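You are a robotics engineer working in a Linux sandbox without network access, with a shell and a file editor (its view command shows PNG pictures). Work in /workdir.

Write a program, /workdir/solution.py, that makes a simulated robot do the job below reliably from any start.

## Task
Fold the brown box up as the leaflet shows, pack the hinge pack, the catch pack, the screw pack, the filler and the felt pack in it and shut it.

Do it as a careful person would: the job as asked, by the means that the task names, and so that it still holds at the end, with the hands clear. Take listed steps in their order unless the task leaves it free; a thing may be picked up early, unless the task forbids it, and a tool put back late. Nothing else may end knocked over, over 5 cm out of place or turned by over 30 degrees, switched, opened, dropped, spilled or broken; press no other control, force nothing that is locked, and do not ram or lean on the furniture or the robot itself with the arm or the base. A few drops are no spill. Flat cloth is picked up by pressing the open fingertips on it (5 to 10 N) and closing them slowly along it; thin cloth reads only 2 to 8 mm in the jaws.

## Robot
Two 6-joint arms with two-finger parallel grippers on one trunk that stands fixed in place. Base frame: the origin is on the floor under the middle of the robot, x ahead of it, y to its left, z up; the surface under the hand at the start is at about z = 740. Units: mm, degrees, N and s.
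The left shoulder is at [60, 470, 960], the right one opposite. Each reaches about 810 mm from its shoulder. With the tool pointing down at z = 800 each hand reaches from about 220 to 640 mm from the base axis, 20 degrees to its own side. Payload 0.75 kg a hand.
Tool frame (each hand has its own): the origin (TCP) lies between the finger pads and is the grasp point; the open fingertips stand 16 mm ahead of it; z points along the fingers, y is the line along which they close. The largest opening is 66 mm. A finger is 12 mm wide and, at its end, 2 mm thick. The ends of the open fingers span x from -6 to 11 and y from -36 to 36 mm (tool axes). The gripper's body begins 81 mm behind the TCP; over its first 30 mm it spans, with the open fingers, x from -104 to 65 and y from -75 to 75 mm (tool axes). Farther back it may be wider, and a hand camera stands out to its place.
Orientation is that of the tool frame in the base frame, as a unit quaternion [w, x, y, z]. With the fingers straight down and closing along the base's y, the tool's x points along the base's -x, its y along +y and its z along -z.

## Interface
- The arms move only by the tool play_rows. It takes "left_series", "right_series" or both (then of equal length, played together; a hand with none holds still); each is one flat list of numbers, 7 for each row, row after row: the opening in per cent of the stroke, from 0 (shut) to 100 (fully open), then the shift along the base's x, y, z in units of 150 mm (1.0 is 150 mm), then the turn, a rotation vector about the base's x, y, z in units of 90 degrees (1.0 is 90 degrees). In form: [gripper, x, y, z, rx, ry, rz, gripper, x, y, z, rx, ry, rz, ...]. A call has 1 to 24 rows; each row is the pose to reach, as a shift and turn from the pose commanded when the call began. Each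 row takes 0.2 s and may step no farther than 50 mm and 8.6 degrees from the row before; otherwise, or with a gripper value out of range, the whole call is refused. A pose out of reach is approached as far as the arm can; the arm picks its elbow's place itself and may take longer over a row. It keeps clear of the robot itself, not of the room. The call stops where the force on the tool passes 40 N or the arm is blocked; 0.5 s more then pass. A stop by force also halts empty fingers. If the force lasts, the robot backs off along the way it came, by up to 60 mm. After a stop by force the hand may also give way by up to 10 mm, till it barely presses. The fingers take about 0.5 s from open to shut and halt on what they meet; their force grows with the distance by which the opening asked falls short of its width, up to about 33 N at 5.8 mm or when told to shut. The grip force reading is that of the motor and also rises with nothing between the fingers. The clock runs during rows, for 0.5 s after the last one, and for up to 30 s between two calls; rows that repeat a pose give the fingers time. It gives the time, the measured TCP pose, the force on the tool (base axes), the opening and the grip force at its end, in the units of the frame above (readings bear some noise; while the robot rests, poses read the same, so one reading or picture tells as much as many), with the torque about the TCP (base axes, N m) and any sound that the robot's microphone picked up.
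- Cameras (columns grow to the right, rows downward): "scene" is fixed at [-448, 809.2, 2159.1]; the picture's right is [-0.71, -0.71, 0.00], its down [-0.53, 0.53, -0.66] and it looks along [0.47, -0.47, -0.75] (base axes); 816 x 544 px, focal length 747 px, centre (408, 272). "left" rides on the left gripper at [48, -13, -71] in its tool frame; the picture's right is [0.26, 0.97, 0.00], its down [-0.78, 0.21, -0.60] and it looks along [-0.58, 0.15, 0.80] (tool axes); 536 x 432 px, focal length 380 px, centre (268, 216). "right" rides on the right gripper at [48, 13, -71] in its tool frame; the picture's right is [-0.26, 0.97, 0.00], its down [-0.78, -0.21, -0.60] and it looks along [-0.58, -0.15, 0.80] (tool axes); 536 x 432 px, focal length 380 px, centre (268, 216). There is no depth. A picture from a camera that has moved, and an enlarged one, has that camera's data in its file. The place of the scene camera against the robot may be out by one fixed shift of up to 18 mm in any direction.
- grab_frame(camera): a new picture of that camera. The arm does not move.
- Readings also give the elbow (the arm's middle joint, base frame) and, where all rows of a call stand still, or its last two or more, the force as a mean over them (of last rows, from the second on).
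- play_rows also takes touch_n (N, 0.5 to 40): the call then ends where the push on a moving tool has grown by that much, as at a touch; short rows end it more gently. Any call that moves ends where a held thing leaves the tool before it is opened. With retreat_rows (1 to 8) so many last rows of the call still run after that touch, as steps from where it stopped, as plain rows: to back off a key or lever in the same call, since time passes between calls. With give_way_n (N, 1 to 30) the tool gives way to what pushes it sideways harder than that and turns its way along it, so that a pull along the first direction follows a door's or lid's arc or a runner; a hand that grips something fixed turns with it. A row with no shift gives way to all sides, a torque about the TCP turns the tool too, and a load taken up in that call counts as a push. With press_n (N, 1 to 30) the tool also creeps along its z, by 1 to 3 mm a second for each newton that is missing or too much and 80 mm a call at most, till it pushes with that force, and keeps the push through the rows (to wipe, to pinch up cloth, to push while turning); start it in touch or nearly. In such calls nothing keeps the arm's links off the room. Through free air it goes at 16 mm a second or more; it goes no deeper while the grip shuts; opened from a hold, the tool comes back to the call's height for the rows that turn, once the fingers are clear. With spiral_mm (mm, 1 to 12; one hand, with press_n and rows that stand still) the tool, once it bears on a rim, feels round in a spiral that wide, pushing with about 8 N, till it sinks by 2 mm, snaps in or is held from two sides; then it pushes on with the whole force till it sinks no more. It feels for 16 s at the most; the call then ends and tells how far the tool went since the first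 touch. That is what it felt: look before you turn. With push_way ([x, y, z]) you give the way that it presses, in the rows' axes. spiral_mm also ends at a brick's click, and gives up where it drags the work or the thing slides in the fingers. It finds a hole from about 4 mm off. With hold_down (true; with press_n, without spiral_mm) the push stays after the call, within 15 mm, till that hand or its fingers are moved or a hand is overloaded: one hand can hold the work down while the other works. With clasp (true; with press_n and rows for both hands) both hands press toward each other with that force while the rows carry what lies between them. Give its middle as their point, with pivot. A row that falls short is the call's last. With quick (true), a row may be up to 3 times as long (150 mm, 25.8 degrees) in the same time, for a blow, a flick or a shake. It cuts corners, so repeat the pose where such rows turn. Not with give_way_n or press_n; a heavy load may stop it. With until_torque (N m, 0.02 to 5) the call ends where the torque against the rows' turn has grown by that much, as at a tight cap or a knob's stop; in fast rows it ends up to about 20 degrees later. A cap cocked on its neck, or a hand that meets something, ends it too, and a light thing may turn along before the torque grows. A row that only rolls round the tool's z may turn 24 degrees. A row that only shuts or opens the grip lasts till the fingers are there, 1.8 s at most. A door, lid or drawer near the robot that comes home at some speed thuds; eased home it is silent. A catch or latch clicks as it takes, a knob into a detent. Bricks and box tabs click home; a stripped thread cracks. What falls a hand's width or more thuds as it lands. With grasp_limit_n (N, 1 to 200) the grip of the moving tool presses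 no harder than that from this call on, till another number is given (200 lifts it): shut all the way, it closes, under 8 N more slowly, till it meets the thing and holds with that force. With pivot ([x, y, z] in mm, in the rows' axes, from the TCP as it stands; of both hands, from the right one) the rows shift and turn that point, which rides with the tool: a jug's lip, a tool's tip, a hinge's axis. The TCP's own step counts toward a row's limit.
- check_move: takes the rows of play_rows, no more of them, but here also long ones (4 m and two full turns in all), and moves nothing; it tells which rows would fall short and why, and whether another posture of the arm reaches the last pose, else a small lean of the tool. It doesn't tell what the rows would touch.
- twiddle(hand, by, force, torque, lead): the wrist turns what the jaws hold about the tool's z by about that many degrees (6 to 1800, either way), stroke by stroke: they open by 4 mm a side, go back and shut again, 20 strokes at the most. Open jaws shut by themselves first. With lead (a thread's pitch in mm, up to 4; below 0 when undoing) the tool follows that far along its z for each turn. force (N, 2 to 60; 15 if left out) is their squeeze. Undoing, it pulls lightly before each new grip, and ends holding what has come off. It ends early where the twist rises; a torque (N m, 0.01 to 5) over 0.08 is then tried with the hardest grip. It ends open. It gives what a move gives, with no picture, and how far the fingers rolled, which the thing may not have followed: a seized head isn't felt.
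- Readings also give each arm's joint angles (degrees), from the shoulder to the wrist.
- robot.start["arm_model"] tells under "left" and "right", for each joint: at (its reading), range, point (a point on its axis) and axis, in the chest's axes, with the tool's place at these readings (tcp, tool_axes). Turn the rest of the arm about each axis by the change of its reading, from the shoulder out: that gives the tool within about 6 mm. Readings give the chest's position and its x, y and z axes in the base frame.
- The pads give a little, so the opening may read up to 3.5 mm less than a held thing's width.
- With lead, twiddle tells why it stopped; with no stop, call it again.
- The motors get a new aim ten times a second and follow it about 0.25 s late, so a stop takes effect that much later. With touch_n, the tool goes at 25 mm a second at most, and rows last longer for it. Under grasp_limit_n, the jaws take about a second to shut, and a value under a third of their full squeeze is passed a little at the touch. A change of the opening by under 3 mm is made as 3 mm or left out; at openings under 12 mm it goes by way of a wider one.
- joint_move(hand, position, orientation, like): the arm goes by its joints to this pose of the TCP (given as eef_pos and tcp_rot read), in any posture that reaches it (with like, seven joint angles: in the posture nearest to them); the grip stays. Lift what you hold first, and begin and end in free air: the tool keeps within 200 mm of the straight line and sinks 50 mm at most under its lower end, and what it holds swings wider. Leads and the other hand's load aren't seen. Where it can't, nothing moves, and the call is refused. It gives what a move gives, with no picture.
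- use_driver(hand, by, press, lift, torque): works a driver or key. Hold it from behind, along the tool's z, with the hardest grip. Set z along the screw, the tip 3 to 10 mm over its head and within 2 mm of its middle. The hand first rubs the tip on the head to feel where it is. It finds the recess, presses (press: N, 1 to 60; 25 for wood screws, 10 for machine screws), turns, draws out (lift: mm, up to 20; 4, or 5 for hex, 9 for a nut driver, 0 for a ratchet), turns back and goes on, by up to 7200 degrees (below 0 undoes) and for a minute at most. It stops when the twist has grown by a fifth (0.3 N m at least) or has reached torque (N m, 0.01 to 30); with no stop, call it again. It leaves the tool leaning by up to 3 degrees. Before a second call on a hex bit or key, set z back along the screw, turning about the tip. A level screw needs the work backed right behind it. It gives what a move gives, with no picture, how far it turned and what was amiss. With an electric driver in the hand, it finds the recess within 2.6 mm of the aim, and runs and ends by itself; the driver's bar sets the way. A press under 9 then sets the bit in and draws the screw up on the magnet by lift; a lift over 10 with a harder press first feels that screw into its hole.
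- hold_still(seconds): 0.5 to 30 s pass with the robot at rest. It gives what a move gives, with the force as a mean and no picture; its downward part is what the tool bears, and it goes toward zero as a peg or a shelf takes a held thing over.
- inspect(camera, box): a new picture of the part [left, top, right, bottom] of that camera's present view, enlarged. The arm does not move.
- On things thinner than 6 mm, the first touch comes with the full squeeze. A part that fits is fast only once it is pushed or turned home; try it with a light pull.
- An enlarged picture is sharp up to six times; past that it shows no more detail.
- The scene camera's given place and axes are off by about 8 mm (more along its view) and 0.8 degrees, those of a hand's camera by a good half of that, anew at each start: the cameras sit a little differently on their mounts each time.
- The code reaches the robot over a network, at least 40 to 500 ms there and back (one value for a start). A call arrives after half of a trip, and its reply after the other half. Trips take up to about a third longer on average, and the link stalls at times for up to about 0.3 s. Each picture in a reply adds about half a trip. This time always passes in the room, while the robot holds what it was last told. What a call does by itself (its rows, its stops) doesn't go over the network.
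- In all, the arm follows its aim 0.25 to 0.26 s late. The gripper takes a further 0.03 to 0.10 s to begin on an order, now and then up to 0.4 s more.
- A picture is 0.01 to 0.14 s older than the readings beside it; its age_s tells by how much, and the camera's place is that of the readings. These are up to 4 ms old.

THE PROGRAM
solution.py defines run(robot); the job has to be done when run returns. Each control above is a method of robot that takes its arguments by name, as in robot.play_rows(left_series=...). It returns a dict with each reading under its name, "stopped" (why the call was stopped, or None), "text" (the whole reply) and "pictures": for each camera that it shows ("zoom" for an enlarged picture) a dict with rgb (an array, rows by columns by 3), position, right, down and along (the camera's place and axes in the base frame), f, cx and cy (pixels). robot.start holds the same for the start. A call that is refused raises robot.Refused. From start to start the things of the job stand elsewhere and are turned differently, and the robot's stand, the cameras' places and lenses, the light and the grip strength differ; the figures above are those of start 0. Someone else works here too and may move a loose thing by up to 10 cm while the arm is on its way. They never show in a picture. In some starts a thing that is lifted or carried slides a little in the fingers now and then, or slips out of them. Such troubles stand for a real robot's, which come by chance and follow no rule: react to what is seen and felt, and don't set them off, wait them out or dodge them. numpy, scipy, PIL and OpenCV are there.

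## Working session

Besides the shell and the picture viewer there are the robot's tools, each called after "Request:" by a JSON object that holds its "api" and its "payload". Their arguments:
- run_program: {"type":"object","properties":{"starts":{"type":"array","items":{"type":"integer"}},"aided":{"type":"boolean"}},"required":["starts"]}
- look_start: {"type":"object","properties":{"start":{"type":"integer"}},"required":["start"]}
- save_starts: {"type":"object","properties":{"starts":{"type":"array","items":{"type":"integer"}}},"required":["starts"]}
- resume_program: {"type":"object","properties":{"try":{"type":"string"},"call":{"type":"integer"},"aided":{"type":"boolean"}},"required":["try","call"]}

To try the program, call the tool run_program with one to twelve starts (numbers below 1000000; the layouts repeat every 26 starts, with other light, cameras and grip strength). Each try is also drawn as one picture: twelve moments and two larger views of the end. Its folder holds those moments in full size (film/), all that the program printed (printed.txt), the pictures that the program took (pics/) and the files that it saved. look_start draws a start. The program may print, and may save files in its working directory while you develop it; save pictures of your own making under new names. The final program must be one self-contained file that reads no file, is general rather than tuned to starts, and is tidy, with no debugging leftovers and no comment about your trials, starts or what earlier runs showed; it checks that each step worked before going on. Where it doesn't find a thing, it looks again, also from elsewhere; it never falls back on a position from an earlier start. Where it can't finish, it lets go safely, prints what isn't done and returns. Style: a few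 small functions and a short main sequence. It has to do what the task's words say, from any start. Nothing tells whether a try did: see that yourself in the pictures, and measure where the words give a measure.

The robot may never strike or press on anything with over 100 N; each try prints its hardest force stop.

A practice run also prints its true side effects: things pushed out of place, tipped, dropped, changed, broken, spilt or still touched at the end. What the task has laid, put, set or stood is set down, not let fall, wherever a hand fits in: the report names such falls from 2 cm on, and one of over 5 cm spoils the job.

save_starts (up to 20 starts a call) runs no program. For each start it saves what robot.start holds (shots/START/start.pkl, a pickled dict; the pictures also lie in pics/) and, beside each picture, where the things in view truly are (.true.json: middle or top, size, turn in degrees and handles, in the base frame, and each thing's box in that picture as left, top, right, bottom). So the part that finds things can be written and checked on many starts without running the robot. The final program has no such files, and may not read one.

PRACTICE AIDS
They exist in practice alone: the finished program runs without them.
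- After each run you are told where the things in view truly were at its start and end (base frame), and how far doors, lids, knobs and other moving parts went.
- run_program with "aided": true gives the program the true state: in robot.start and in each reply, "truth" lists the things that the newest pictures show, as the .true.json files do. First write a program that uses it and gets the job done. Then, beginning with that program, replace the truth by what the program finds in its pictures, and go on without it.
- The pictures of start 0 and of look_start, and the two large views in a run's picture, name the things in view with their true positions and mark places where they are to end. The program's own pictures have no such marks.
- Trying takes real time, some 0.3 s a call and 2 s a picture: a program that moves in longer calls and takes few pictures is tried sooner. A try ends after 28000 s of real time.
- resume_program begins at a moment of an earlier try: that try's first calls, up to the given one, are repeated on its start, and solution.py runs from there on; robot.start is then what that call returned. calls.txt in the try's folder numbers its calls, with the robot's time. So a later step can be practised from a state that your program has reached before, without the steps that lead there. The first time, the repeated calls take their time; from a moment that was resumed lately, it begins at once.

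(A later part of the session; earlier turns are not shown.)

```bash
cd /workdir; ls; ls dev; cat dev/kin.py dev/box.py dev/base3.py dev/rec.py dev/seq1.py
```

```text
dev
pics
runs
shots
solution.py
start0
an1.py
an2.py
an3.py
an4.py
an5.py
an6.py
an7.py
an8.py
base.py
base2.py
base3.py
box.py
e1.py
e2.py
e3.py
e4.py
e5.py
e6.py
fake.py
fk.sh
geo.py
geom.py
kin.py
lg.sh
mk.sh
mont.py
rec.py
rect.py
seq1.py
import numpy as np
from scipy.spatial.transform import Rotation as Rot

SIDE = {"left": -1.0, "right": 1.0}
LIMITS = np.array([[-175, 175], [-104, 70], [2, 178], [-175, 175], [-105, 126], [-175, 175]], float)


def unit(v):
    v = np.asarray(v, float)
    return v / np.linalg.norm(v)


def turn(axis, degrees):
    return Rot.from_rotvec(unit(axis) * np.radians(degrees)).as_matrix()


def ry(a):
    c, s = np.cos(np.radians(a)), np.sin(np.radians(a))
    return np.array([[c, 0, s], [0, 1, 0], [-s, 0, c]])


def rz(a):
    c, s = np.cos(np.radians(a)), np.sin(np.radians(a))
    return np.array([[c, -s, 0], [s, c, 0], [0, 0, 1]])


def forward(hand, q):
    s = SIDE[hand]
    upper = rz(s * q[0]) @ ry(q[1])
    fore = upper @ ry(q[2])
    R = fore @ rz(s * q[3]) @ ry(q[4]) @ rz(s * q[5])
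    p = np.array([60, -s * 470, 960]) + upper @ [60, 0, 300] + 300 * fore[:, 2] + 200 * R[:, 2]
    return p, R


def inverse(hand, p, R, flip=False):
    s = SIDE[hand]
    w = p - 200 * R[:, 2] - [60, -s * 470, 960]
    d, a = np.linalg.norm(w), np.hypot(60, 300)
    if d > a + 299.5:
        return None
    q0 = np.degrees(np.arctan2(w[1], w[0]))
    lean = np.degrees(np.arctan2(np.hypot(w[0], w[1]), w[2]) - np.arccos((a * a + d * d - 9e4) / (2 * a * d)))
    bend = 180 - np.degrees(np.arccos((a * a + 9e4 - d * d) / (600 * a)))
    M = (rz(q0) @ ry(lean + bend)).T @ R
    k = -1 if flip else 1
    q3 = np.degrees(np.arctan2(k * M[1, 2], k * M[0, 2]))
    q4 = k * np.degrees(np.arccos(np.clip(M[2, 2], -1, 1)))
    q5 = np.degrees(np.arctan2(k * M[2, 1], -k * M[2, 0]))
    return np.array([s * q0, lean - 11.31, bend + 11.31, s * q3, q4, s * q5])


def margin(q):
    return -99 if q is None else min((q - LIMITS[:, 0]).min(), (LIMITS[:, 1] - q).min(), q[2] - 25)


def nearest(hand, p, R, like):
    """Joint angles for a pose, in the wrist posture that lies nearest to like."""
    options = [q for q in (inverse(hand, p, R), inverse(hand, p, R, True)) if margin(q) >= 0]
    return min(options, key=lambda q: np.abs(q - like).sum()) if options else None


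def tool(az, tilt, roll=0):
    """Fingers lean by tilt from straight down toward the azimuth az; roll 0 has the camera underneath."""
    return rz(az) @ ry(180 - tilt) @ rz(roll)


def jacobian(hand, q):
    """Shift (mm) and turn (rad) of the tool for a radian of each joint."""
    p, R = forward(hand, q)
    columns = []
    for step in np.eye(6) * 1e-3:
        p1, R1 = forward(hand, q + step)
        columns.append(np.r_[p1 - p, Rot.from_matrix(R1 @ R.T).as_rotvec()] / np.radians(1e-3))
    return np.array(columns).T
def mirrored(half):
    return half + [(-u, v) for u, v in half[::-1]]


def make_panels():
    """For each panel: its parent, a point of its crease, the way it points from there, its flat outline."""
    panels = {
        "base": (None, None, None, mirrored([(101.5, -101.5), (101.5, 101.5)])),
        "front": ("base", (0, -101.5), (0, -1), mirrored([(103, -154.7), (103, -101.5)])),
        "top": ("front", (0, -154.7), (0, -1), mirrored([(99.5, -161.2), (99.5, -154.7)])),
        "inner": ("top", (0, -161.2), (0, -1), mirrored([(96.5, -213.5), (99.5, -161.2)])),
        "back": ("base", (0, 101.5), (0, 1), mirrored([(101.5, 101.5), (101.5, 154.6)])),
        "lid": ("back", (0, 154.6), (0, 1), mirrored([(97.5, 154.6), (97.5, 347.8)])),
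        "flap": ("lid", (0, 347.8), (0, 1), mirrored([(92, 347.8), (80, 392)])),
    }
    ear = [(104.5, 98.2), (153.3, 98.2), (153.3, 139), (143.5, 158.5), (104.5, 158.5)]
    wing = [(97, 161), (105, 162.5), (115, 168), (125, 179), (134, 193), (142, 210), (142, 322), (97, 339.5)]
    for s in (1, -1):
        shaped = lambda outline, t=1: [(s * u, t * v) for u, v in outline][::s * t]
        panels["side", s] = ("base", (101.5 * s, 0), (s, 0), shaped([(101.5, -100), (155, -100), (155, 100), (101.5, 100)]))
        panels["wing", s] = ("lid", (97 * s, 0), (s, 0), shaped(wing))
        for t in (1, -1):
            panels["ear", s, t] = (("side", s), (0, 98.2 * t), (0, t), shaped(ear, t))
    return panels


PANELS = make_panels()


def panel_frames(angles):
    """Turn and shift that take each panel from the flat blank's mid-plane to its place in the box's frame."""
    frames = {"base": (np.eye(3), np.array([0, 0, 1.5]))}
    for name, (parent, point, way, _) in list(PANELS.items())[1:]:
        R, t = frames[parent]
        fold, point = turn([way[1], -way[0], 0], angles.get(name, 0)), np.array([*point, 0])
        frames[name] = (R @ fold, t + R @ (point - fold @ point))
    return frames
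import pickle, time
np.set_printoptions(suppress=True,precision=1,linewidth=200)
FAKE=None;HANDS=('left','right');STIFF=np.array([300,320,420,120,120,40.])
LAG=np.array([[.2,2.4,.7,.3,.4,.45],[-.25,.2,-.5,-.5,-.3,-.3]])
CAL={4:{'left':([0.67,0.32,-0.62,-2.6,-0.63,-1.0],[-5.62,-1.41,-0.7]),'right':([0.65,0.17,-0.13,-2.02,-0.55,-2.5],[-2.14,3.02,0.19])},
     1:{'left':([1.42,0.63,-0.25,-4.96,-1.33,1.0],[-4.5,-3.51,3.39]),'right':([-0.64,-0.15,-0.3,1.85,-2.01,-3.5],[-9.63,0.45,-0.9])}}
def quat(q): return Rot.from_quat([q[1],q[2],q[3],q[0]]).as_matrix()
def log(*a):
    with open('log.txt','a') as f: print(*a,file=f)
class Arm:
    def __init__(s,bot,h,cal):
        s.bot,s.h=bot,h;s.offset,s.shift=map(np.array,cal);s.lag=LAG.copy();s.way=np.zeros(6);s.grip=bot.last[h+'_opening']/.66 if bot.last[h+'_finger_force']<2 else 0.;s.grip=min(s.grip,100.);s.force=np.zeros(3);s.resync()
    def resync(s):
        s.q=s.joints();s.aim=s.pose();s.sent=(np.array(s.bot.last[s.h+'_eef_pos']),quat(s.bot.last[s.h+'_tcp_rot']));s.way[:]=0;s.force=np.zeros(3)
    def joints(s): return np.array(s.bot.last[s.h+'_joint angles'])[[0,1,3,4,5,6]]+s.offset
    def pose(s):
        q=s.joints();pa,Ra=forward(s.h,q-s.offset);pb,Rb=forward(s.h,q)
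        return s.bot.last[s.h+'_eef_pos']+pb-pa+s.shift,Rb@Ra.T@quat(s.bot.last[s.h+'_tcp_rot'])
    def order(s,p,R,f):
        q=nearest(s.h,p-s.shift,R,s.q)
        if q is None: raise RuntimeError(f'reach {s.h} {p} {inverse(s.h,p-s.shift,R)}')
        give=np.degrees(jacobian(s.h,q).T@np.r_[f,np.cross(16*R[:,2],f)]/1000/STIFF)
        s.way=np.clip(s.way+(q-s.q)/.06,-1,1);s.q=q
        s.qc=q+give-s.offset-s.lag.mean(0)-(s.lag[1]-s.lag[0])/2*s.way
        a,B=forward(s.h,s.qc);return a+[-.3,-.3*SIDE[s.h],.5],B
    def learn(s,before):
        now=s.joints()
        for j in range(6):
            if abs(s.way[j])==1 and (now[j]-before[j])*s.way[j]>-.05 and (abs(now[j]-before[j])>.1 or (s.q[j]-now[j])*s.way[j]>0):
                k=int(s.way[j]>0);s.lag[k,j]=np.clip(s.lag[k,j]+now[j]-s.q[j],LAG[k,j]-1.2,LAG[k,j]+1.2)
    def path(s,ways,step,ang):
        (p,R),g,f,out=s.aim,s.grip,s.force,[]
        for w in ways:
            w=tuple(w)+(None,)*4
            p1,R1,g,f1=[b if a is None else a for a,b in zip(w,(p,R,g,f))];p1,f1=np.array(p1,float),np.array(f1,float)
            rv=Rot.from_matrix(R1@R.T).as_rotvec()
            n=max(1,int(np.ceil(max(np.linalg.norm(p1-p)/step,np.linalg.norm(f1-f)/4,np.degrees(np.linalg.norm(rv))/ang))))
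            for i in range(1,n+1): out.append((p+(p1-p)*i/n,Rot.from_rotvec(rv*i/n).as_matrix()@R,g,f+(f1-f)*i/n))
            p,R,f=p1,R1,f1
        return out
class Bot:
    def __init__(s,robot,start):
        s.r=robot;s.last=robot.start;s.angles={};s.next_angles={};s.tag='';s.arm={h:Arm(s,h,CAL[start][h]) for h in HANDS}
    def go(s,left=None,right=None,step=24,ang=5.5,free=False,to=None,**kw):
        s.next_angles={**s.angles,**(to or {})}
        P={h:s.arm[h].path(w,step,ang) for h,w in(('left',left),('right',right)) if w}
        n=max(len(v) for v in P.values())
        for h in P: P[h]+= [P[h][-1]]*(n-len(P[h]))
        if FAKE: FAKE.check(s,P,s.tag)
        s.angles=s.next_angles
        rows=[];prev={h:s.arm[h].sent for h in P}
        for i in range(n):
            new={h:s.arm[h].order(P[h][i][0],P[h][i][1],P[h][i][3]) for h in P}
            rv={h:Rot.from_matrix(new[h][1]@prev[h][1].T).as_rotvec() for h in P}
            m=int(np.ceil(max(max(np.linalg.norm(new[h][0]-prev[h][0])/49.5,np.degrees(np.linalg.norm(rv[h]))/8.5,1) for h in P)))
            for j in range(1,m+1): rows.append({h:(prev[h][0]+(new[h][0]-prev[h][0])*j/m,Rot.from_rotvec(rv[h]*j/m).as_matrix()@prev[h][1],P[h][i][2]) for h in P})
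            prev=new
        for h in P: A=s.arm[h];p,R,A.grip,A.force=P[h][-1];A.aim=(p,R)
        n=len(rows);k=int(np.ceil(n/np.ceil(n/24)))
        for i in range(0,n,k):
            a={};before={}
            for h in P:
                A=s.arm[h];p0,R0=A.sent;before[h]=A.joints()
                a[h+'_series']=[float(x) for row in rows[i:i+k] for x in (row[h][2],*((row[h][0]-p0)/150),*(Rot.from_matrix(row[h][1]@R0.T).as_rotvec()/(np.pi/2)))]
                A.sent=rows[i:i+k][-1][h][:2]
            r=s.last=s.r.play_rows(**a,**kw)
            odd=[l for l in r['text'].split('\n') if not l.startswith(('clock','left_','right_','chest','left joints','right joints'))]
            if odd or r['stopped']: log('ODD',r['clock'],r['stopped'],odd)
            if r['stopped'] or any('out of reach' in l for l in odd): raise RuntimeError('stopped')
        if free:
            for h in P: s.arm[h].learn(before[h])
    def jump(s,h,p,R,*_):
        A=s.arm[h];a,B=A.order(p,R,np.zeros(3))
        s.last=s.r.joint_move(hand=h,position=[float(x) for x in a],orientation=[float(x) for x in np.roll(Rot.from_matrix(B).as_quat(),1)],like=[float(x) for x in np.insert(A.qc,2,0)])
        A.sent=(a,B);A.aim=(p,R);A.force=np.zeros(3)
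    def settle(s,*hands,n=3,tol=.8):
        for i in range(n):
            off=[h for h in hands if np.linalg.norm(s.arm[h].aim[0]-s.arm[h].pose()[0])>tol]
            if not off: break
            for h in off:
                A=s.arm[h];e=A.q-A.joints();A.way=np.where(np.abs(e)>[.04,.04,.06,.15,.1,.3],np.sign(e),0)
            s.go(free=True,**{h:[(None,)] for h in off})
    def pic(s,cam,box=None):
        r=s.r.inspect(camera=cam,box=[int(x) for x in box]) if box is not None else s.r.grab_frame(camera=cam)
        s.last=dict(s.last,truth=r.get('truth'));return list(r['pictures'].values())[0]
    def zoom(s,p,size=150):
        c=s.r.start['pictures'].get('scene') or s.pic('scene');d=np.array(p)-c['position'];z=d@c['along'];x=c['cx']+c['f']*(d@c['right'])/z;y=c['cy']+c['f']*(d@c['down'])/z;w=size*c['f']/z
        return s.pic('scene',[max(0,x-1.5*w),max(0,y-w),min(816,x+1.5*w),min(544,y+w)])
    def state(s):
        T={t['name']:t for t in s.last.get('truth') or []};b=T.get('brown box',{})
        return f"{b.get('centre')} {b.get('yaw')} t{b.get('tilt')} "+' '.join(f"{''.join(w[0] for w in n[10:].split())}={t['now']:.1f}" for n,t in T.items() if abs(t.get('now',0))>.4)
    def say(s,h,tag='',tip=(3.5,0,16)):
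        A=s.arm[h];p,R=A.pose();c,C=A.aim
        log(tag,h[0],'tip',s.B.T@(p+R@tip-s.c),'err',s.B.T@(p+R@tip-c-C@tip),'F',(s.B.T@s.last[h+'_ft_force']).round(),'op',s.last[h+'_opening'],s.last[h+'_finger_force'],s.state())
    def truth_frame(s):
        if FAKE: return
        T={t['name']:t for t in s.last.get('truth') or []};A=[];Bq=[]
        known={'brown box front wall':(0,-101.5),'brown box back wall':(0,101.5),'brown box right side':(101.5,0),'brown box left side':(-101.5,0)}
        for n,uv in known.items():
            if n in T: A.append(uv);Bq.append(T[n]['pivot'][:2])
        if 'brown box' not in T: return
        A.append((0,0));Bq.append(T['brown box']['centre'][:2]);A=np.array(A,float);Bq=np.array(Bq,float);a=A-A.mean(0);c=Bq-Bq.mean(0)
        y=T['brown box']['yaw'];w=100.**2*.5
        yaw=np.degrees(np.arctan2((a[:,0]*c[:,1]-a[:,1]*c[:,0]).sum()+w*np.sin(np.radians(y)),(a*c).sum()+w*np.cos(np.radians(y))))
        s.frame(Bq.mean(0)-rz(yaw)[:2,:2]@A.mean(0),yaw)
    def frame(s,c,yaw): s.c=np.array([*c,740.]);s.B=rz(yaw)
    def W(s,u,v,z): return s.c+s.B@[u,v,z]
def at(p,R,tip=(3.5,0,16),g=None,f=None):
    return (np.array(p)-R@tip,R,g,f)
def axes(z,y):
    z=unit(z);y=unit(y-z*np.dot(y,z));return np.array([np.cross(y,z),y,z]).T
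import pickle, os, time
class Rec:
    """Records every call; answers the first n calls from an earlier record when resuming."""
    def __init__(s,robot,old=None,n=0):
        s.robot=robot;s.Refused=robot.Refused;s.start=robot.start;s.old=[];s.i=0;s.out=open('rec.pkl','wb')
        if old:
            with open(f'/workdir/runs/{old}/rec.pkl','rb') as f:
                s.start=pickle.load(f);s.old=[pickle.load(f) for _ in range(n)]
        pickle.dump(s.start,s.out)
    def __getattr__(s,name):
        def call(**kw):
            if s.i<len(s.old):
                n,k,r=s.old[s.i]
                if n!=name or repr(k)[:2000]!=repr(kw)[:2000]: log('REPLAY DIFFERS',s.i+1,n,name)
            else:
                try: r=getattr(s.robot,name)(**kw)
                except s.Refused as e: r=str(e)
            s.i+=1;pickle.dump((name,kw,r),s.out);s.out.flush()
            if isinstance(r,str): raise s.Refused(r)
            return r
        return call
def cs(a): return np.cos(np.radians(a)),np.sin(np.radians(a))
SHUT=(4,0,16)
def lowtip(R,y=0):
    return (10 if R[2,0]<-.08 else -2 if R[2,0]>.08 else 4,y,16)
def hold(b,h,u,v,R,force=25):
    t=lowtip(R);W=b.W
    b.go(**{h:[at(W(u,v,110),R,t,g=0),at(W(u,v,14),R,t)]},free=True);b.settle(h,n=1,tol=2)
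    b.go(**{h:[at(W(u,v,3),R,t),at(W(u,v,3),R,t,f=[0,0,-force])]},step=8);b.say(h,'hold',t)
def let_go(b,h,up=110):
    p,R=b.arm[h].aim;b.go(**{h:[(p,R,None,[0,0,0]),(p+[0,0,up],R)]})
def angle(b,name):
    for t in b.last.get('truth') or []:
        if t['name']=='brown box '+name: return t['now']
def against(b,h,ways,**k):
    """moves h while the other hand, which holds the work down, pushes back"""
    o='left' if h=='right' else 'right';A=b.arm[o];rows=b.arm[h].path(ways,k.pop('step',24),5.5)
    b.go(**{h:rows,o:[(None,None,None,[-f[0],-f[1],A.force[2]]) for *_,f in rows]},step=45,**k)
def wait(b,t):
    while t>0: b.last=b.r.hold_still(seconds=min(t,30));t-=30
def side(b,h,s):
    b.tag=f'side{s}';b.truth_frame();W=b.W;B=b.B;t=SIDE[h];lean=28 if s>0 else 38
    c,n=cs(lean);R=B@turn([0,s,0],6)@axes([0,-t*n,-c],np.array([t,0,0]));tip=(10,33*s*t,16);go=lambda left,**k:b.go(**{h:left},**k)
    P=lambda r,a,dz=0,out=0: b.W(s*(101.5+r*cs(a)[0]+out*cs(a)[1]),V,1.5+r*cs(a)[1]-out*cs(a)[0]+dz)
    def force(a,N,F): c,n=cs(a);return B@[s*(-N*c-F*n),0,-N*n+F*c]
    V=25*t;N=15
    go([at(W(s*163,V,90),R,tip,g=100),at(W(s*163,V,10),R,tip)],free=True);b.settle(h);b.say(h,'over',tip)
    for attempt in range(4):
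        go([at(W(s*162,V,.5),R,tip,f=[0,0,-2])],step=4);b.say(h,'table',tip)
        against(b,h,[at(W(s*155,V,.5),R,tip,f=force(0,2,-2)),at(W(s*155,V,.5),R,tip,f=force(0,N,-1))],step=4);b.say(h,'edge',tip)
        for A in ((4,8,12),(16,22,28),(35,42,50)) if s>0 or attempt else ((4,8,12),(13.5,),(15,),(16.5,),(18,),(19.5,),(21,),(24,),(28,),(35,42,50)):
            against(b,h,[at(P(53.5,a,0,1.2),R,tip,f=force(a,N-a/10,min(5,a/2))) for a in A],to={('side',s):A[-1]});b.say(h,f'lift {A}',tip)
        against(b,h,[at(P(53.5,35,0,1.2),R,tip,f=force(35,5,1)),at(P(62,28),R,tip,f=[0,0,0])],to={('side',s):22},step=6);b.say(h,'off',tip)
        if FAKE or angle(b,{1:'right side',-1:'left side'}[s])>12: break
        N=10;go([at(W(s*164,V,25),R,tip),at(W(s*163,V,8),R,tip)],step=10)
    b.truth_frame();V=80*t
    go([at(W(s*165,V,25),R,tip),at(W(s*163,V,6),R,tip)],step=12)
    way=[at(P(53.5,a,-d,1.5),R,tip,f=force(a,N,F)) for a,d,N,F in [(20,13,0,0),(22,13,4,2),(32,13,4,4),(45,13,3,4),(60,12,1,4)]]
    against(b,h,way,step=6,to={('side',s):60});b.say(h,'half',tip)
    top=131
    against(b,h,[at(P(44,a,0,1.5),R,tip,f=force(a,0,4)) for a in [*range(75,top,15),top]],step=8,to={('side',s):top});b.say(h,f'pushed {top}',tip)
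    wait(b,10);b.say(h,f'held',tip)
    against(b,h,[at(P(46,a,0,4),R,tip,f=[0,0,0]) for a in [*range(top-10,55,-15),55]],step=10,to={('side',s):78});b.say(h,'back',tip)
    go([at(P(52,55,55,4),R,tip)],step=15)
def ear(b,h,s,t,lean=20,sa=78):
    b.tag=f'ear{s}{t}';b.truth_frame();W=b.W;B=b.B;go=lambda left,**k:b.go(**{h:left},**k)
    c,n=cs(lean);R=B@axes([0,-t*n,-c],np.array([t,0,0]));e=('ear',s,t)
    def P(a,z,r=42,out=7,sa=sa):
        c,n=cs(a);i=r*n-out*c;C,S=cs(sa);return W(s*(101.5+z*C-i*S),t*(98.2+r*c+out*n),1.5+z*S+i*C)
    def way(a,z,g,**k): return at(P(a,z,**k),R,(4,-s*t*g*.33,16),g=g)
    go([way(-25,85,0,out=12),way(-25,32,0,out=12)],free=True);b.say(h,'by ear',SHUT)
    go([way(a,32,0,out=10) for a in range(-10,71,20)],step=10,to={e:70});b.say(h,'70',SHUT)
    go([way(70,32,g,out=10) for g in (25,50,75,100)]+[way(a,32,100,out=o) for a,o in((90,9),(110,7),(135,5))],step=10,to={e:135});b.say(h,'135',SHUT)
    go([at(W(s*(105-(32-g*.3)*g/100*0),t*(58+g*.08),32),R,(4,0,16),g=g) for g in (100,75,50,25,10,0)],step=10,to={e:170},grasp_limit_n=8);b.say(h,'pinch',SHUT)
    wait(b,5);b.say(h,'held',SHUT)
    go([(None,None,50),(None,None,100)],grasp_limit_n=200,to={e:135});b.say(h,'open',SHUT)
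    p,R=b.arm[h].aim;go([(p+[0,0,55],R)],to={e:90},step=12);b.say(h,'left',SHUT)
def part1(b):
    W=b.W
    b.jump('right',*at(W(-20,0,130),tool(72,42)));b.jump('left',*at(W(100,-60,130),tool(-90,25)))
    hold(b,'right',-20,0,tool(72,42),30)
    side(b,'left',1);let_go(b,'right')
    b.go(right=[at(W(-90,70,130),tool(75,35))]);hold(b,'left',20,0,tool(-92,42),30)
    side(b,'right',-1);b.zoom(W(0,0,0),200)
def part2(b):
    W=b.W
    let_go(b,'left',20);b.go(left=[at(W(0,-50,30),tool(-92,35))]);hold(b,'left',0,-50,tool(-92,35),15)
    for s in(-1,1): ear(b,'right',s,1,10 if s>0 else 25)
    let_go(b,'left');b.go(left=[at(W(0,-120,130),tool(-95,20))]);hold(b,'right',0,45,tool(75,25),15)
    for s in(1,-1): ear(b,'left',s,-1,10 if s>0 else 33)
    b.zoom(W(0,0,0),200)
def run(robot):
    b=Bot(Rec(robot,None if FAKE else '019_start1',32),1);b.frame((407,13),169.56)
    part1(b);part2(b)
```

Request:
{"api": "resume_program", "payload": {"try": "019_start1", "call": 32, "aided": true}}

```text
start 1: the program crashed; ended at 191 s after 54 calls; force stops 0; side effects: fit box is still touched; picture: runs/020_start1/film.png
truly, at the start (base frame, mm): brown box middle [407.0, 13.0, 741.0], turned 170.0 degrees; hinge pack middle [354.0, 287.0, 750.0], turned 129.0 degrees; brown box inside top [407.0, 12.0, 743.0], turned 170.0 degrees; catch pack middle [364.0, -473.0, 750.0], turned -135.0 degrees; screw pack middle [477.0, 304.0, 750.0], turned -156.0 degrees; filler middle [455.0, -459.0, 750.0], turned 169.0 degrees; felt pack middle [325.0, -393.0, 749.0], turned 177.0 degrees; brown box lid middle [361.0, -234.0, 741.0], turned to 0.0 degrees (shut 90.0, open 0.0); brown box right side middle [281.0, 37.0, 741.0], turned to 0.0 degrees (shut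 90.0, open 0.0); brown box right lid wing middle [245.0, -216.0, 741.0], turned to 0.0 degrees (shut 90.0, open 0.0); brown box right front ear middle [304.0, 162.0, 741.0], turned to -0.0 degrees (shut 90.0, open 0.0); brown box back wall middle [384.0, -113.0, 741.0], turned to -0.0 degrees (shut 90.0, open 0.0); brown box lid flap middle [340.0, -350.0, 741.0], turned to 0.0 degrees (shut 90.0, open 0.0); brown box left lid wing middle [477.0, -259.0, 741.0], turned to 0.0 degrees (shut 90.0, open 0.0); brown box right back ear middle [258.0, -89.0, 741.0], turned to 0.0 degrees (shut 90.0, open 0.0); brown box front wall middle [430.0, 139.0, 741.0], turned to -0.0 degrees (shut 90.0, open 0.0)
truly, at the end (base frame, mm): brown box middle [436.0, 13.0, 741.0], turned 166.0 degrees; hinge pack middle [356.0, 292.0, 750.0], turned 133.0 degrees; brown box inside top [436.0, 12.0, 743.0], turned 166.0 degrees; catch pack middle [364.0, -473.0, 750.0], turned -135.0 degrees; screw pack middle [477.0, 304.0, 750.0], turned -156.0 degrees; filler middle [455.0, -459.0, 750.0], turned 169.0 degrees; felt pack middle [325.0, -393.0, 749.0], turned 177.0 degrees; brown box back wall middle [405.0, -111.0, 741.0], turned to 0.1 degrees (shut 90.0, open 0.0); brown box right front ear middle [373.0, 124.0, 778.0], turned to 102.9 degrees (shut 90.0, open 0.0); brown box right side middle [326.0, 41.0, 765.0], turned to 62.2 degrees (shut 90.0, open 0.0); brown box left back ear middle [497.0, -97.0, 777.0], turned to 101.8 degrees (shut 90.0, open 0.0); brown box right back ear middle [297.0, -83.0, 766.0], turned to 5.0 degrees (shut 90.0, open 0.0); brown box left side middle [545.0, -14.0, 766.0], turned to 66.2 degrees (shut 90.0, open 0.0); brown box front wall middle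 [468.0, 138.0, 742.0], turned to 0.1 degrees (shut 90.0, open 0.0); brown box wall top middle [475.0, 167.0, 742.0], turned to 1.2 degrees (shut 90.0, open 0.0); brown box lid middle [375.0, -230.0, 742.0], turned to -0.1 degrees (shut 90.0, open 0.0)
truly, parts that move: brown box lid turns from 90 (shut) to 0 (open) degrees: 0 at the start, -0.1 to 0 on the way, -0.1 at the end; brown box right side turns from 90 (shut) to 0 (open) degrees: 0 at the start, 0 to 131.4 on the way, 62.2 at the end; brown box right lid wing turns from 90 (shut) to 0 (open) degrees: 0 at the start, 0 to 0.1 on the way, 0.1 at the end; brown box right front ear turns from 90 (shut) to 0 (open) degrees: -0 at the start, -0.9 to 172 on the way, 102.9 at the end; brown box back wall turns from 90 (shut) to 0 (open) degrees: -0 at the start, -6.9 to 1 on the way, 0.1 at the end; brown box lid flap turns from 90 (shut) to 0 (open) degrees: 0 at the start, 0 to 0 on the way, 0 at the end; brown box left lid wing turns from 90 (shut) to 0 (open) degrees: 0 at the start, 0 to 0 on the way, 0 at the end; brown box right back ear turns from 90 (shut) to 0 (open) degrees: 0 at the start, 0 to 21.2 on the way, 5 at the end
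Traceback (most recent call last):
  File "solution.py", line 325, in run
    part1(b);part2(b)
             ~~~~~^^^
  File "solution.py", line 321, in part2
    for s in(1,-1): ear(b,'left',s,-1,10 if s>0 else 33)
                    ~~~^^^^^^^^^^^^^^^^^^^^^^^^^^^^^^^^^
  File "solution.py", line 302, in ear
    go([way(-25,85,0,out=12),way(-25,32,0,out=12)],free=True);b.say(h,'by ear',SHUT)
    ~~^^^^^^^^^^^^^^^^^^^^^^^^^^^^^^^^^^^^^^^^^^^^^^^^^^^^^^^
  File "solution.py", line 297, in <lambda>
    b.tag=f'ear{s}{t}';b.truth_frame();W=b.W;B=b.B;go=lambda left,**k:b.go(**{h:left},**k)
                                                                      ~~~~^^^^^^^^^^^^^^^^
  File "solution.py", line 169, in go
    new={h:s.arm[h].order(P[h][i][0],P[h][i][1],P[h][i][3]) for h in P}
           ~~~~~~~~~~~~~~^^^^^^^^^^^^^^^^^^^^^^^^^^^^^^^^^^
  File "solution.py", line 137, in order
    if q is None: raise RuntimeError(f'reach {s.h} {p} {inverse(s.h,p-s.shift,R)}')
                  ^^^^^^^^^^^^^^^^^^^^^^^^^^^^^^^^^^^^^^^^^^^^^^^^^^^^^^^^^^^^^^^^^
RuntimeError: reach left [588.8 108.3 835.1] None
```

```bash
cd /workdir; cat dev/lg.sh; dev/lg.sh | cut -c1-220
```

```text
#!/bin/bash
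cd /workdir; d=$(ls -d runs/* | tail -1); echo $d $(tail -1 $d/calls.txt); grep -c REPLAY $d/log.txt; sed -n "/${1:-.}/,\$p" $d/log.txt | cut -c1-220 | sed -E 's/ [a-z]*=-?0\b//g; s/\.0\b//g; s/ t0//; s/  +/ /g; s/\[ /[/g'; grep -A12 Traceback $d/printed.txt | tail -5
runs/020_start1 86 191.1 s play_rows
29
REPLAY DIFFERS 3 play_rows play_rows
REPLAY DIFFERS 4 play_rows play_rows
REPLAY DIFFERS 5 play_rows play_rows
hold r tip [-21.6 0.5 3.4] err [-1.6 0.5 0.4] F [1. 0. 28.] op 0 25.7 [408, 14, 741] 170 
REPLAY DIFFERS 6 play_rows play_rows
REPLAY DIFFERS 7 play_rows play_rows
REPLAY DIFFERS 8 play_rows play_rows
REPLAY DIFFERS 9 play_rows play_rows
over l tip [163.2 -24.8 11.2] err [0.2 0.2 1.2] F [-1. 1. -2.] op 65.9 0 [408, 14, 741] 170 
REPLAY DIFFERS 10 play_rows play_rows
table l tip [161.9 -25.5 -0. ] err [-0.1 -0.5 -0.5] F [2. -1. 1.] op 65.9 0.1 [408, 14, 741] 170 
REPLAY DIFFERS 11 play_rows play_rows
edge l tip [153.4 -24.3 1.4] err [-1.6 0.7 0.9] F [15. -6. 2.] op 66.1 0.5 [408, 14, 741] 170 
REPLAY DIFFERS 12 play_rows play_rows
lift (4, 8, 12) l tip [153.1 -23.9 9.6] err [-1. 1.1 -1.9] F [11. -4. -5.] op 66.1 0.3 [408, 14, 741] 170 rs=9
REPLAY DIFFERS 13 play_rows play_rows
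lift (16, 22, 28) l tip [149.8 -23.7 21.6] err [0.5 1.3 -4. ] F [9. 1. -5.] op 65.9 0.4 [408, 14, 741] 170 rs=22.8
REPLAY DIFFERS 14 play_rows play_rows
lift (35, 42, 50) l tip [139.2 -23.8 38.5] err [2.4 1.2 -3.3] F [6. 1. -3.] op 65.9 0.2 [408, 14, 741] 170 rs=44.4
REPLAY DIFFERS 15 play_rows play_rows
off l tip [157.5 -27.8 30.6] err [1.3 -2.8 0. ] F [-4. 2. -2.] op 65.9 0.1 [408, 14, 741] 170 rs=18.6
REPLAY DIFFERS 16 play_rows play_rows
REPLAY DIFFERS 17 play_rows play_rows
half l tip [131.7 -78.5 35.6] err [2.1 1.5 0.6] F [6. -1. -2.] op 65.9 0.3 [408, 14, 741] 170 rs=54.6
REPLAY DIFFERS 18 play_rows play_rows
pushed 131 l tip [74.4 -78.6 36.6] err [0.7 1.4 0.9] F [7. -2. 4.] op 65.9 0 [408, 14, 741] 170 rs=129.8
held l tip [73.5 -78.6 36. ] err [-0.2 1.4 0.3] F [5. -1. 2.] op 65.9 0.1 [408, 14, 741] 170 rs=131.4
REPLAY DIFFERS 20 play_rows play_rows
back l tip [133.4 -82.8 36.2] err [2.2 -2.8 -0.7] F [-2. 1. -1.] op 65.9 0 [408, 14, 741] 170 rs=77.5
REPLAY DIFFERS 21 play_rows play_rows
REPLAY DIFFERS 22 play_rows play_rows
REPLAY DIFFERS 23 play_rows play_rows
REPLAY DIFFERS 24 play_rows play_rows
REPLAY DIFFERS 25 play_rows play_rows
hold l tip [18.8 0.2 3.2] err [-1.2 0.2 0.2] F [4. -4. 27.] op 0 25.6 [409, 13, 741] 170 rs=77.5
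REPLAY DIFFERS 26 play_rows play_rows
REPLAY DIFFERS 27 play_rows play_rows
REPLAY DIFFERS 28 play_rows play_rows
REPLAY DIFFERS 29 play_rows play_rows
over r tip [-163.8 25.4 11. ] err [-0.8 0.4 1. ] F [2. 1. -1.] op 65.9 0 [409, 13, 741] 170 rs=77.5
REPLAY DIFFERS 30 play_rows play_rows
table r tip [-163.2 25.7 0.9] err [-1.2 0.7 0.4] F [-1. 1. 3.] op 65.9 0 [409, 13, 741] 170 rs=77.5
REPLAY DIFFERS 31 play_rows play_rows
edge r tip [-153.9 26.1 0.7] err [1.1 1.1 0.2] F [-14. -5. -2.] op 65.9 0.8 [409, 13, 741] 170 rs=77.5
REPLAY DIFFERS 32 play_rows play_rows
lift (4, 8, 12) r tip [-152.9 26.3 11. ] err [1.2 1.3 -0.4] F [-16. -6. -4.] op 65.9 0 [409, 13, 741] 170 ls=11.2 rs=77.5
lift (13.5,) r tip [-152.6 26.6 12.8] err [1.2 1.6 -0. ] F [-16. -8. -6.] op 65.9 0.1 [409, 13, 741] 169 ls=13.3 rs=77.5
lift (15,) r tip [-152.3 27.1 13.8] err [1.2 2.1 -0.4] F [-17. -7. -5.] op 65.9 0.3 [409, 13, 741] 169 ls=14.3 rs=77.5
lift (16.5,) r tip [-152.2 27.2 14.6] err [0.9 2.2 -1. ] F [-17. -8. -4.] op 65.9 0.5 [409, 12, 741] 169 ls=15.1 rs=77.5
lift (18,) r tip [-152. 27.6 15.5] err [0.8 2.6 -1.4] F [-15. -7. -4.] op 65.9 0.3 [409, 12, 741] 169 ls=16.2 rs=77.5
lift (19.5,) r tip [-152.1 27.7 16.5] err [0.2 2.7 -1.8] F [-16. -7. -4.] op 65.9 0.4 [409, 12, 741] 169 ls=17.1 rs=77.5
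lift (21,) r tip [-151.6 27.8 16.8] err [0.3 2.8 -2.8] F [-15. -7. -5.] op 65.9 0 [409, 12, 741] 169 ls=17.8 rs=77.4
lift (24,) r tip [-150.5 28.3 20.3] err [0.4 3.3 -1.9] F [-15. -8. -4.] op 65.9 0.2 [409, 12, 741] 169 ls=21.2 rs=77.4
lift (28,) r tip [-133.1 21.1 20.5] err [16.2 -3.9 -5.1] F [-3. -5. -2.] op 65.9 0.1 [410, 12, 741] 169 ls=4.2 rs=77.4
lift (35, 42, 50) r tip [-120.4 22.6 30.4] err [16.5 -2.4 -11.3] F [-5. -5. -2.] op 65.9 0 [410, 12, 741] 169 ls=4.2 rs=77.4
off r tip [-155.1 25.4 31.8] err [1.2 0.4 1.2] F [5. 5. 1.] op 65.9 0 [410, 12, 741] 169 ls=4.2 rs=77.4
table r tip [-162.8 26.8 1. ] err [-0.8 1.8 0.5] F [-1. 4. 8.] op 65.5 0 [410, 12, 741] 169 ls=4.2 rs=77.4
edge r tip [-155.2 26.8 1.1] err [-0.2 1.8 0.6] F [-8. -1. -2.] op 65.9 0.4 [410, 12, 741] 169 ls=4.5 rs=77.4
lift (4, 8, 12) r tip [-153.4 27. 11.7] err [0.7 2. 0.2] F [-11. -6. -5.] op 65.9 0.2 [410, 12, 741] 169 ls=16.3 rs=77.4
lift (16, 22, 28) r tip [-147.8 26.9 25. ] err [1.5 1.9 -0.6] F [-12. -7. -4.] op 65.9 0.5 [410, 12, 741] 169 ls=31.8 rs=77.4
lift (35, 42, 50) r tip [-137.2 27.2 37.9] err [-0.3 2.2 -3.9] F [-10. -6. -3.] op 65.9 0.4 [410, 12, 741] 169 ls=50.2 rs=77.4
off r tip [-154.8 26.1 31.1] err [1.5 1.1 0.5] F [5. 4. 1.] op 65.9 0.2 [410, 12, 741] 169 ls=22.2 rs=77.4
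half r tip [-130.6 81.6 33.8] err [-1. 1.6 -1.2] F [-7. -6. -5.] op 65.9 0 [410, 12, 741] 169 rs=77.4 ls=55.9
pushed 131 r tip [-80.2 83.3 39.7] err [-6.4 3.3 4. ] F [-7. -3. -1.] op 65.9 0.5 [410, 12, 741] 169 rs=77.4 ls=120.5
held r tip [-78.1 82.8 40.6] err [-4.4 2.8 4.9] F [-5. -1. -1.] op 65.9 0.1 [410, 12, 741] 169 rs=77.4 ls=121.9
back r tip [-131.1 80. 38.5] err [0.1 -0. 1.6] F [3. 4. 0.] op 65.9 0 [410, 12, 741] 169 rs=77.4 ls=71.7
hold l tip [0. -49.3 3.3] err [0. 0.7 0.3] F [4. -2. 14.] op 0 26.1 [410, 12, 741] 169 rs=77.4 ls=71.6
by ear r tip [-136.4 131.3 28.7] err [-0.2 0.1 1.9] F [-1. -1. 2.] op 0 25.8 [410, 12, 741] 169 rs=77.4 ls=71.6
70 r tip [-78.3 121.7 46.9] err [-5.4 -0.3 6.6] F [-3. -2. -2.] op 0 26.1 [410, 12, 741] 169 lbe=62.6 ls=80.1 rs=77.4
135 r tip [-109.1 74.6 39.7] err [-0.5 2.6 -0. ] F [3. 4. 1.] op 65.9 0 [410, 12, 741] 169 lbe=127.7 ls=67.5 rs=77.4
pinch r tip [-104.5 58.3 32.6] err [0.5 0.3 0.6] F [3. 5. 5.] op 9.4 15.2 [410, 12, 741] 169 lbe=172 ls=81 rs=77.4
held r tip [-104.3 58.2 32.5] err [0.7 0.2 0.5] F [2. 4. 5.] op 9.2 13.9 [410, 12, 741] 169 lbe=172 ls=81.8 rs=77.4
open r tip [-103.9 58.1 32.6] err [1.1 0.1 0.6] F [2. 2. -0.] op 65.9 0.1 [411, 12, 741] 169 lbe=139.4 ls=71.3 rs=77.4
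left r tip [-103.3 57.1 89.1] err [1.7 -0.9 2.1] F [0. 1. -2.] op 65.9 0 [411, 12, 741] 169 lbe=102.3 ls=66.2 rs=77.4
by ear r tip [137.6 131.4 30. ] err [1.5 0.2 3.2] F [-0. -1. 1.] op 0 25.6 [411, 12, 741] 169 rs=77.4 ls=66.2
70 r tip [77.2 130.6 38.6] err [4.3 8.7 -1.7] F [8. 16. 5.] op 0 25.5 [414, 15, 744] 169 t1 rbe=21.2 fw=1.5 bw=-6.9 rs=110.7 ls=66.2
135 r tip [104.3 87.1 39.9] err [-4.3 15. 0.2] F [6. 28. 12.] op 65.5 0.1 [427, 24, 744] 170 t1 rbe=13.8 fw=1.4 rs=117.4.5.8 ls=66.2 bw=-6
pinch r tip [105.9 57.9 33.6] err [0.9 -0.1 1.6] F [1. 3. 2.] op 0 0.1 [427, 26, 741] 169 rbe=5 rs=84.1.6.5 ls=66.2.9
held r tip [106. 57.5 33.3] err [1. -0.5 1.3] F [2. 2. 1.] op 0 0.1 [427, 25, 741] 169 rbe=5 rs=84.1.6.5 ls=66.2.9
open r tip [109.9 56.9 33.2] err [4.9 -1.1 1.2] F [4. 4. 2.] op 65.3 0 [427, 25, 742] 169 rbe=4.7 rs=116.7.6.5.9 ls=66.2 bw=-1.2
left r tip [107.2 57.5 91.1] err [2.2 -0.5 4.1] F [0. 1. -3.] op 65.7 0 [426, 23, 741] 170.6 rbe=5 rs=77.5.5 ls=66.2.9 lbe=102
hold r tip [0.4 46.5 3.1] err [0.4 1.5 0.1] F [3. 4. 16.] op 0 25.6 [423, 22, 741] 170 lbe=101.9 rs=77.4 rbe=5 ls=66.2.5.9
by ear l tip [136.1 -131. 29.2] err [-0.1 0.2 2.3] F [2. -2. 2.] op 0 25.8 [423, 22, 741] 170.9 lbe=101.9 rs=77.4 rbe=5 ls=66.2.5
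70 l tip [76.6 -131.5 40. ] err [3.7 -9.5 -0.3] F [11. -16. 6.] op 0 25.4 [427, 20, 743] 170 t1 rfe=34.9 bw=1 fw=-4.6 wt=3.4 rs=99.2 lbe=101.9 rbe=5 ls=66.2
135 l tip [106.2 -71.7 41.4] err [-2.5 0.3 1.7] F [2. -3. 1.] op 65.9 0 [437, 12, 741] 166 rfe=152.1 rs=72.1 lbe=101.8 rbe=5 ls=66.2 wt=1.3
pinch l tip [104.1 -57.5 33.8] err [-0.9 0.5 1.8] F [2. -3. 5.] op 18.3 7.2 [436, 13, 741] 166 rfe=172 rs=54.5 lbe=101.8 rbe=5 ls=66.2 wt=1.3
held l tip [103.6 -57.5 34. ] err [-1.4 0.5 2. ] F [2. -4. 6.] op 18.1 6.8 [436, 13, 741] 166 rfe=172 rs=55.3 lbe=101.8 rbe=5 ls=66.2 wt=1.2
open l tip [104.6 -57.1 34. ] err [-0.4 0.9 2. ] F [1. -1. 2.] op 65.9 0.1 [436, 13, 741] 166 rfe=154.3 rs=61.2 lbe=101.8 rbe=5 ls=66.2 wt=1.2
left l tip [106.1 -57. 88.2] err [1.1 1. 1.2] F [-0. 0. -2.] op 65.9 0.3 [436, 13, 741] 166 rfe=103 rs=62.2 lbe=101.8 rbe=5 ls=66.2 wt=1.2
  File "solution.py", line 321, in part2
    for s in(1,-1): ear(b,'left',s,-1,10 if s>0 else 33)
                    ~~~^^^^^^^^^^^^^^^^^^^^^^^^^^^^^^^^^
  File "solution.py", line 302, in ear
    go([way(-25,85,0,out=12),way(-25,32,0,out=12)],free=True);b.say(h,'by ear',SHUT)
```

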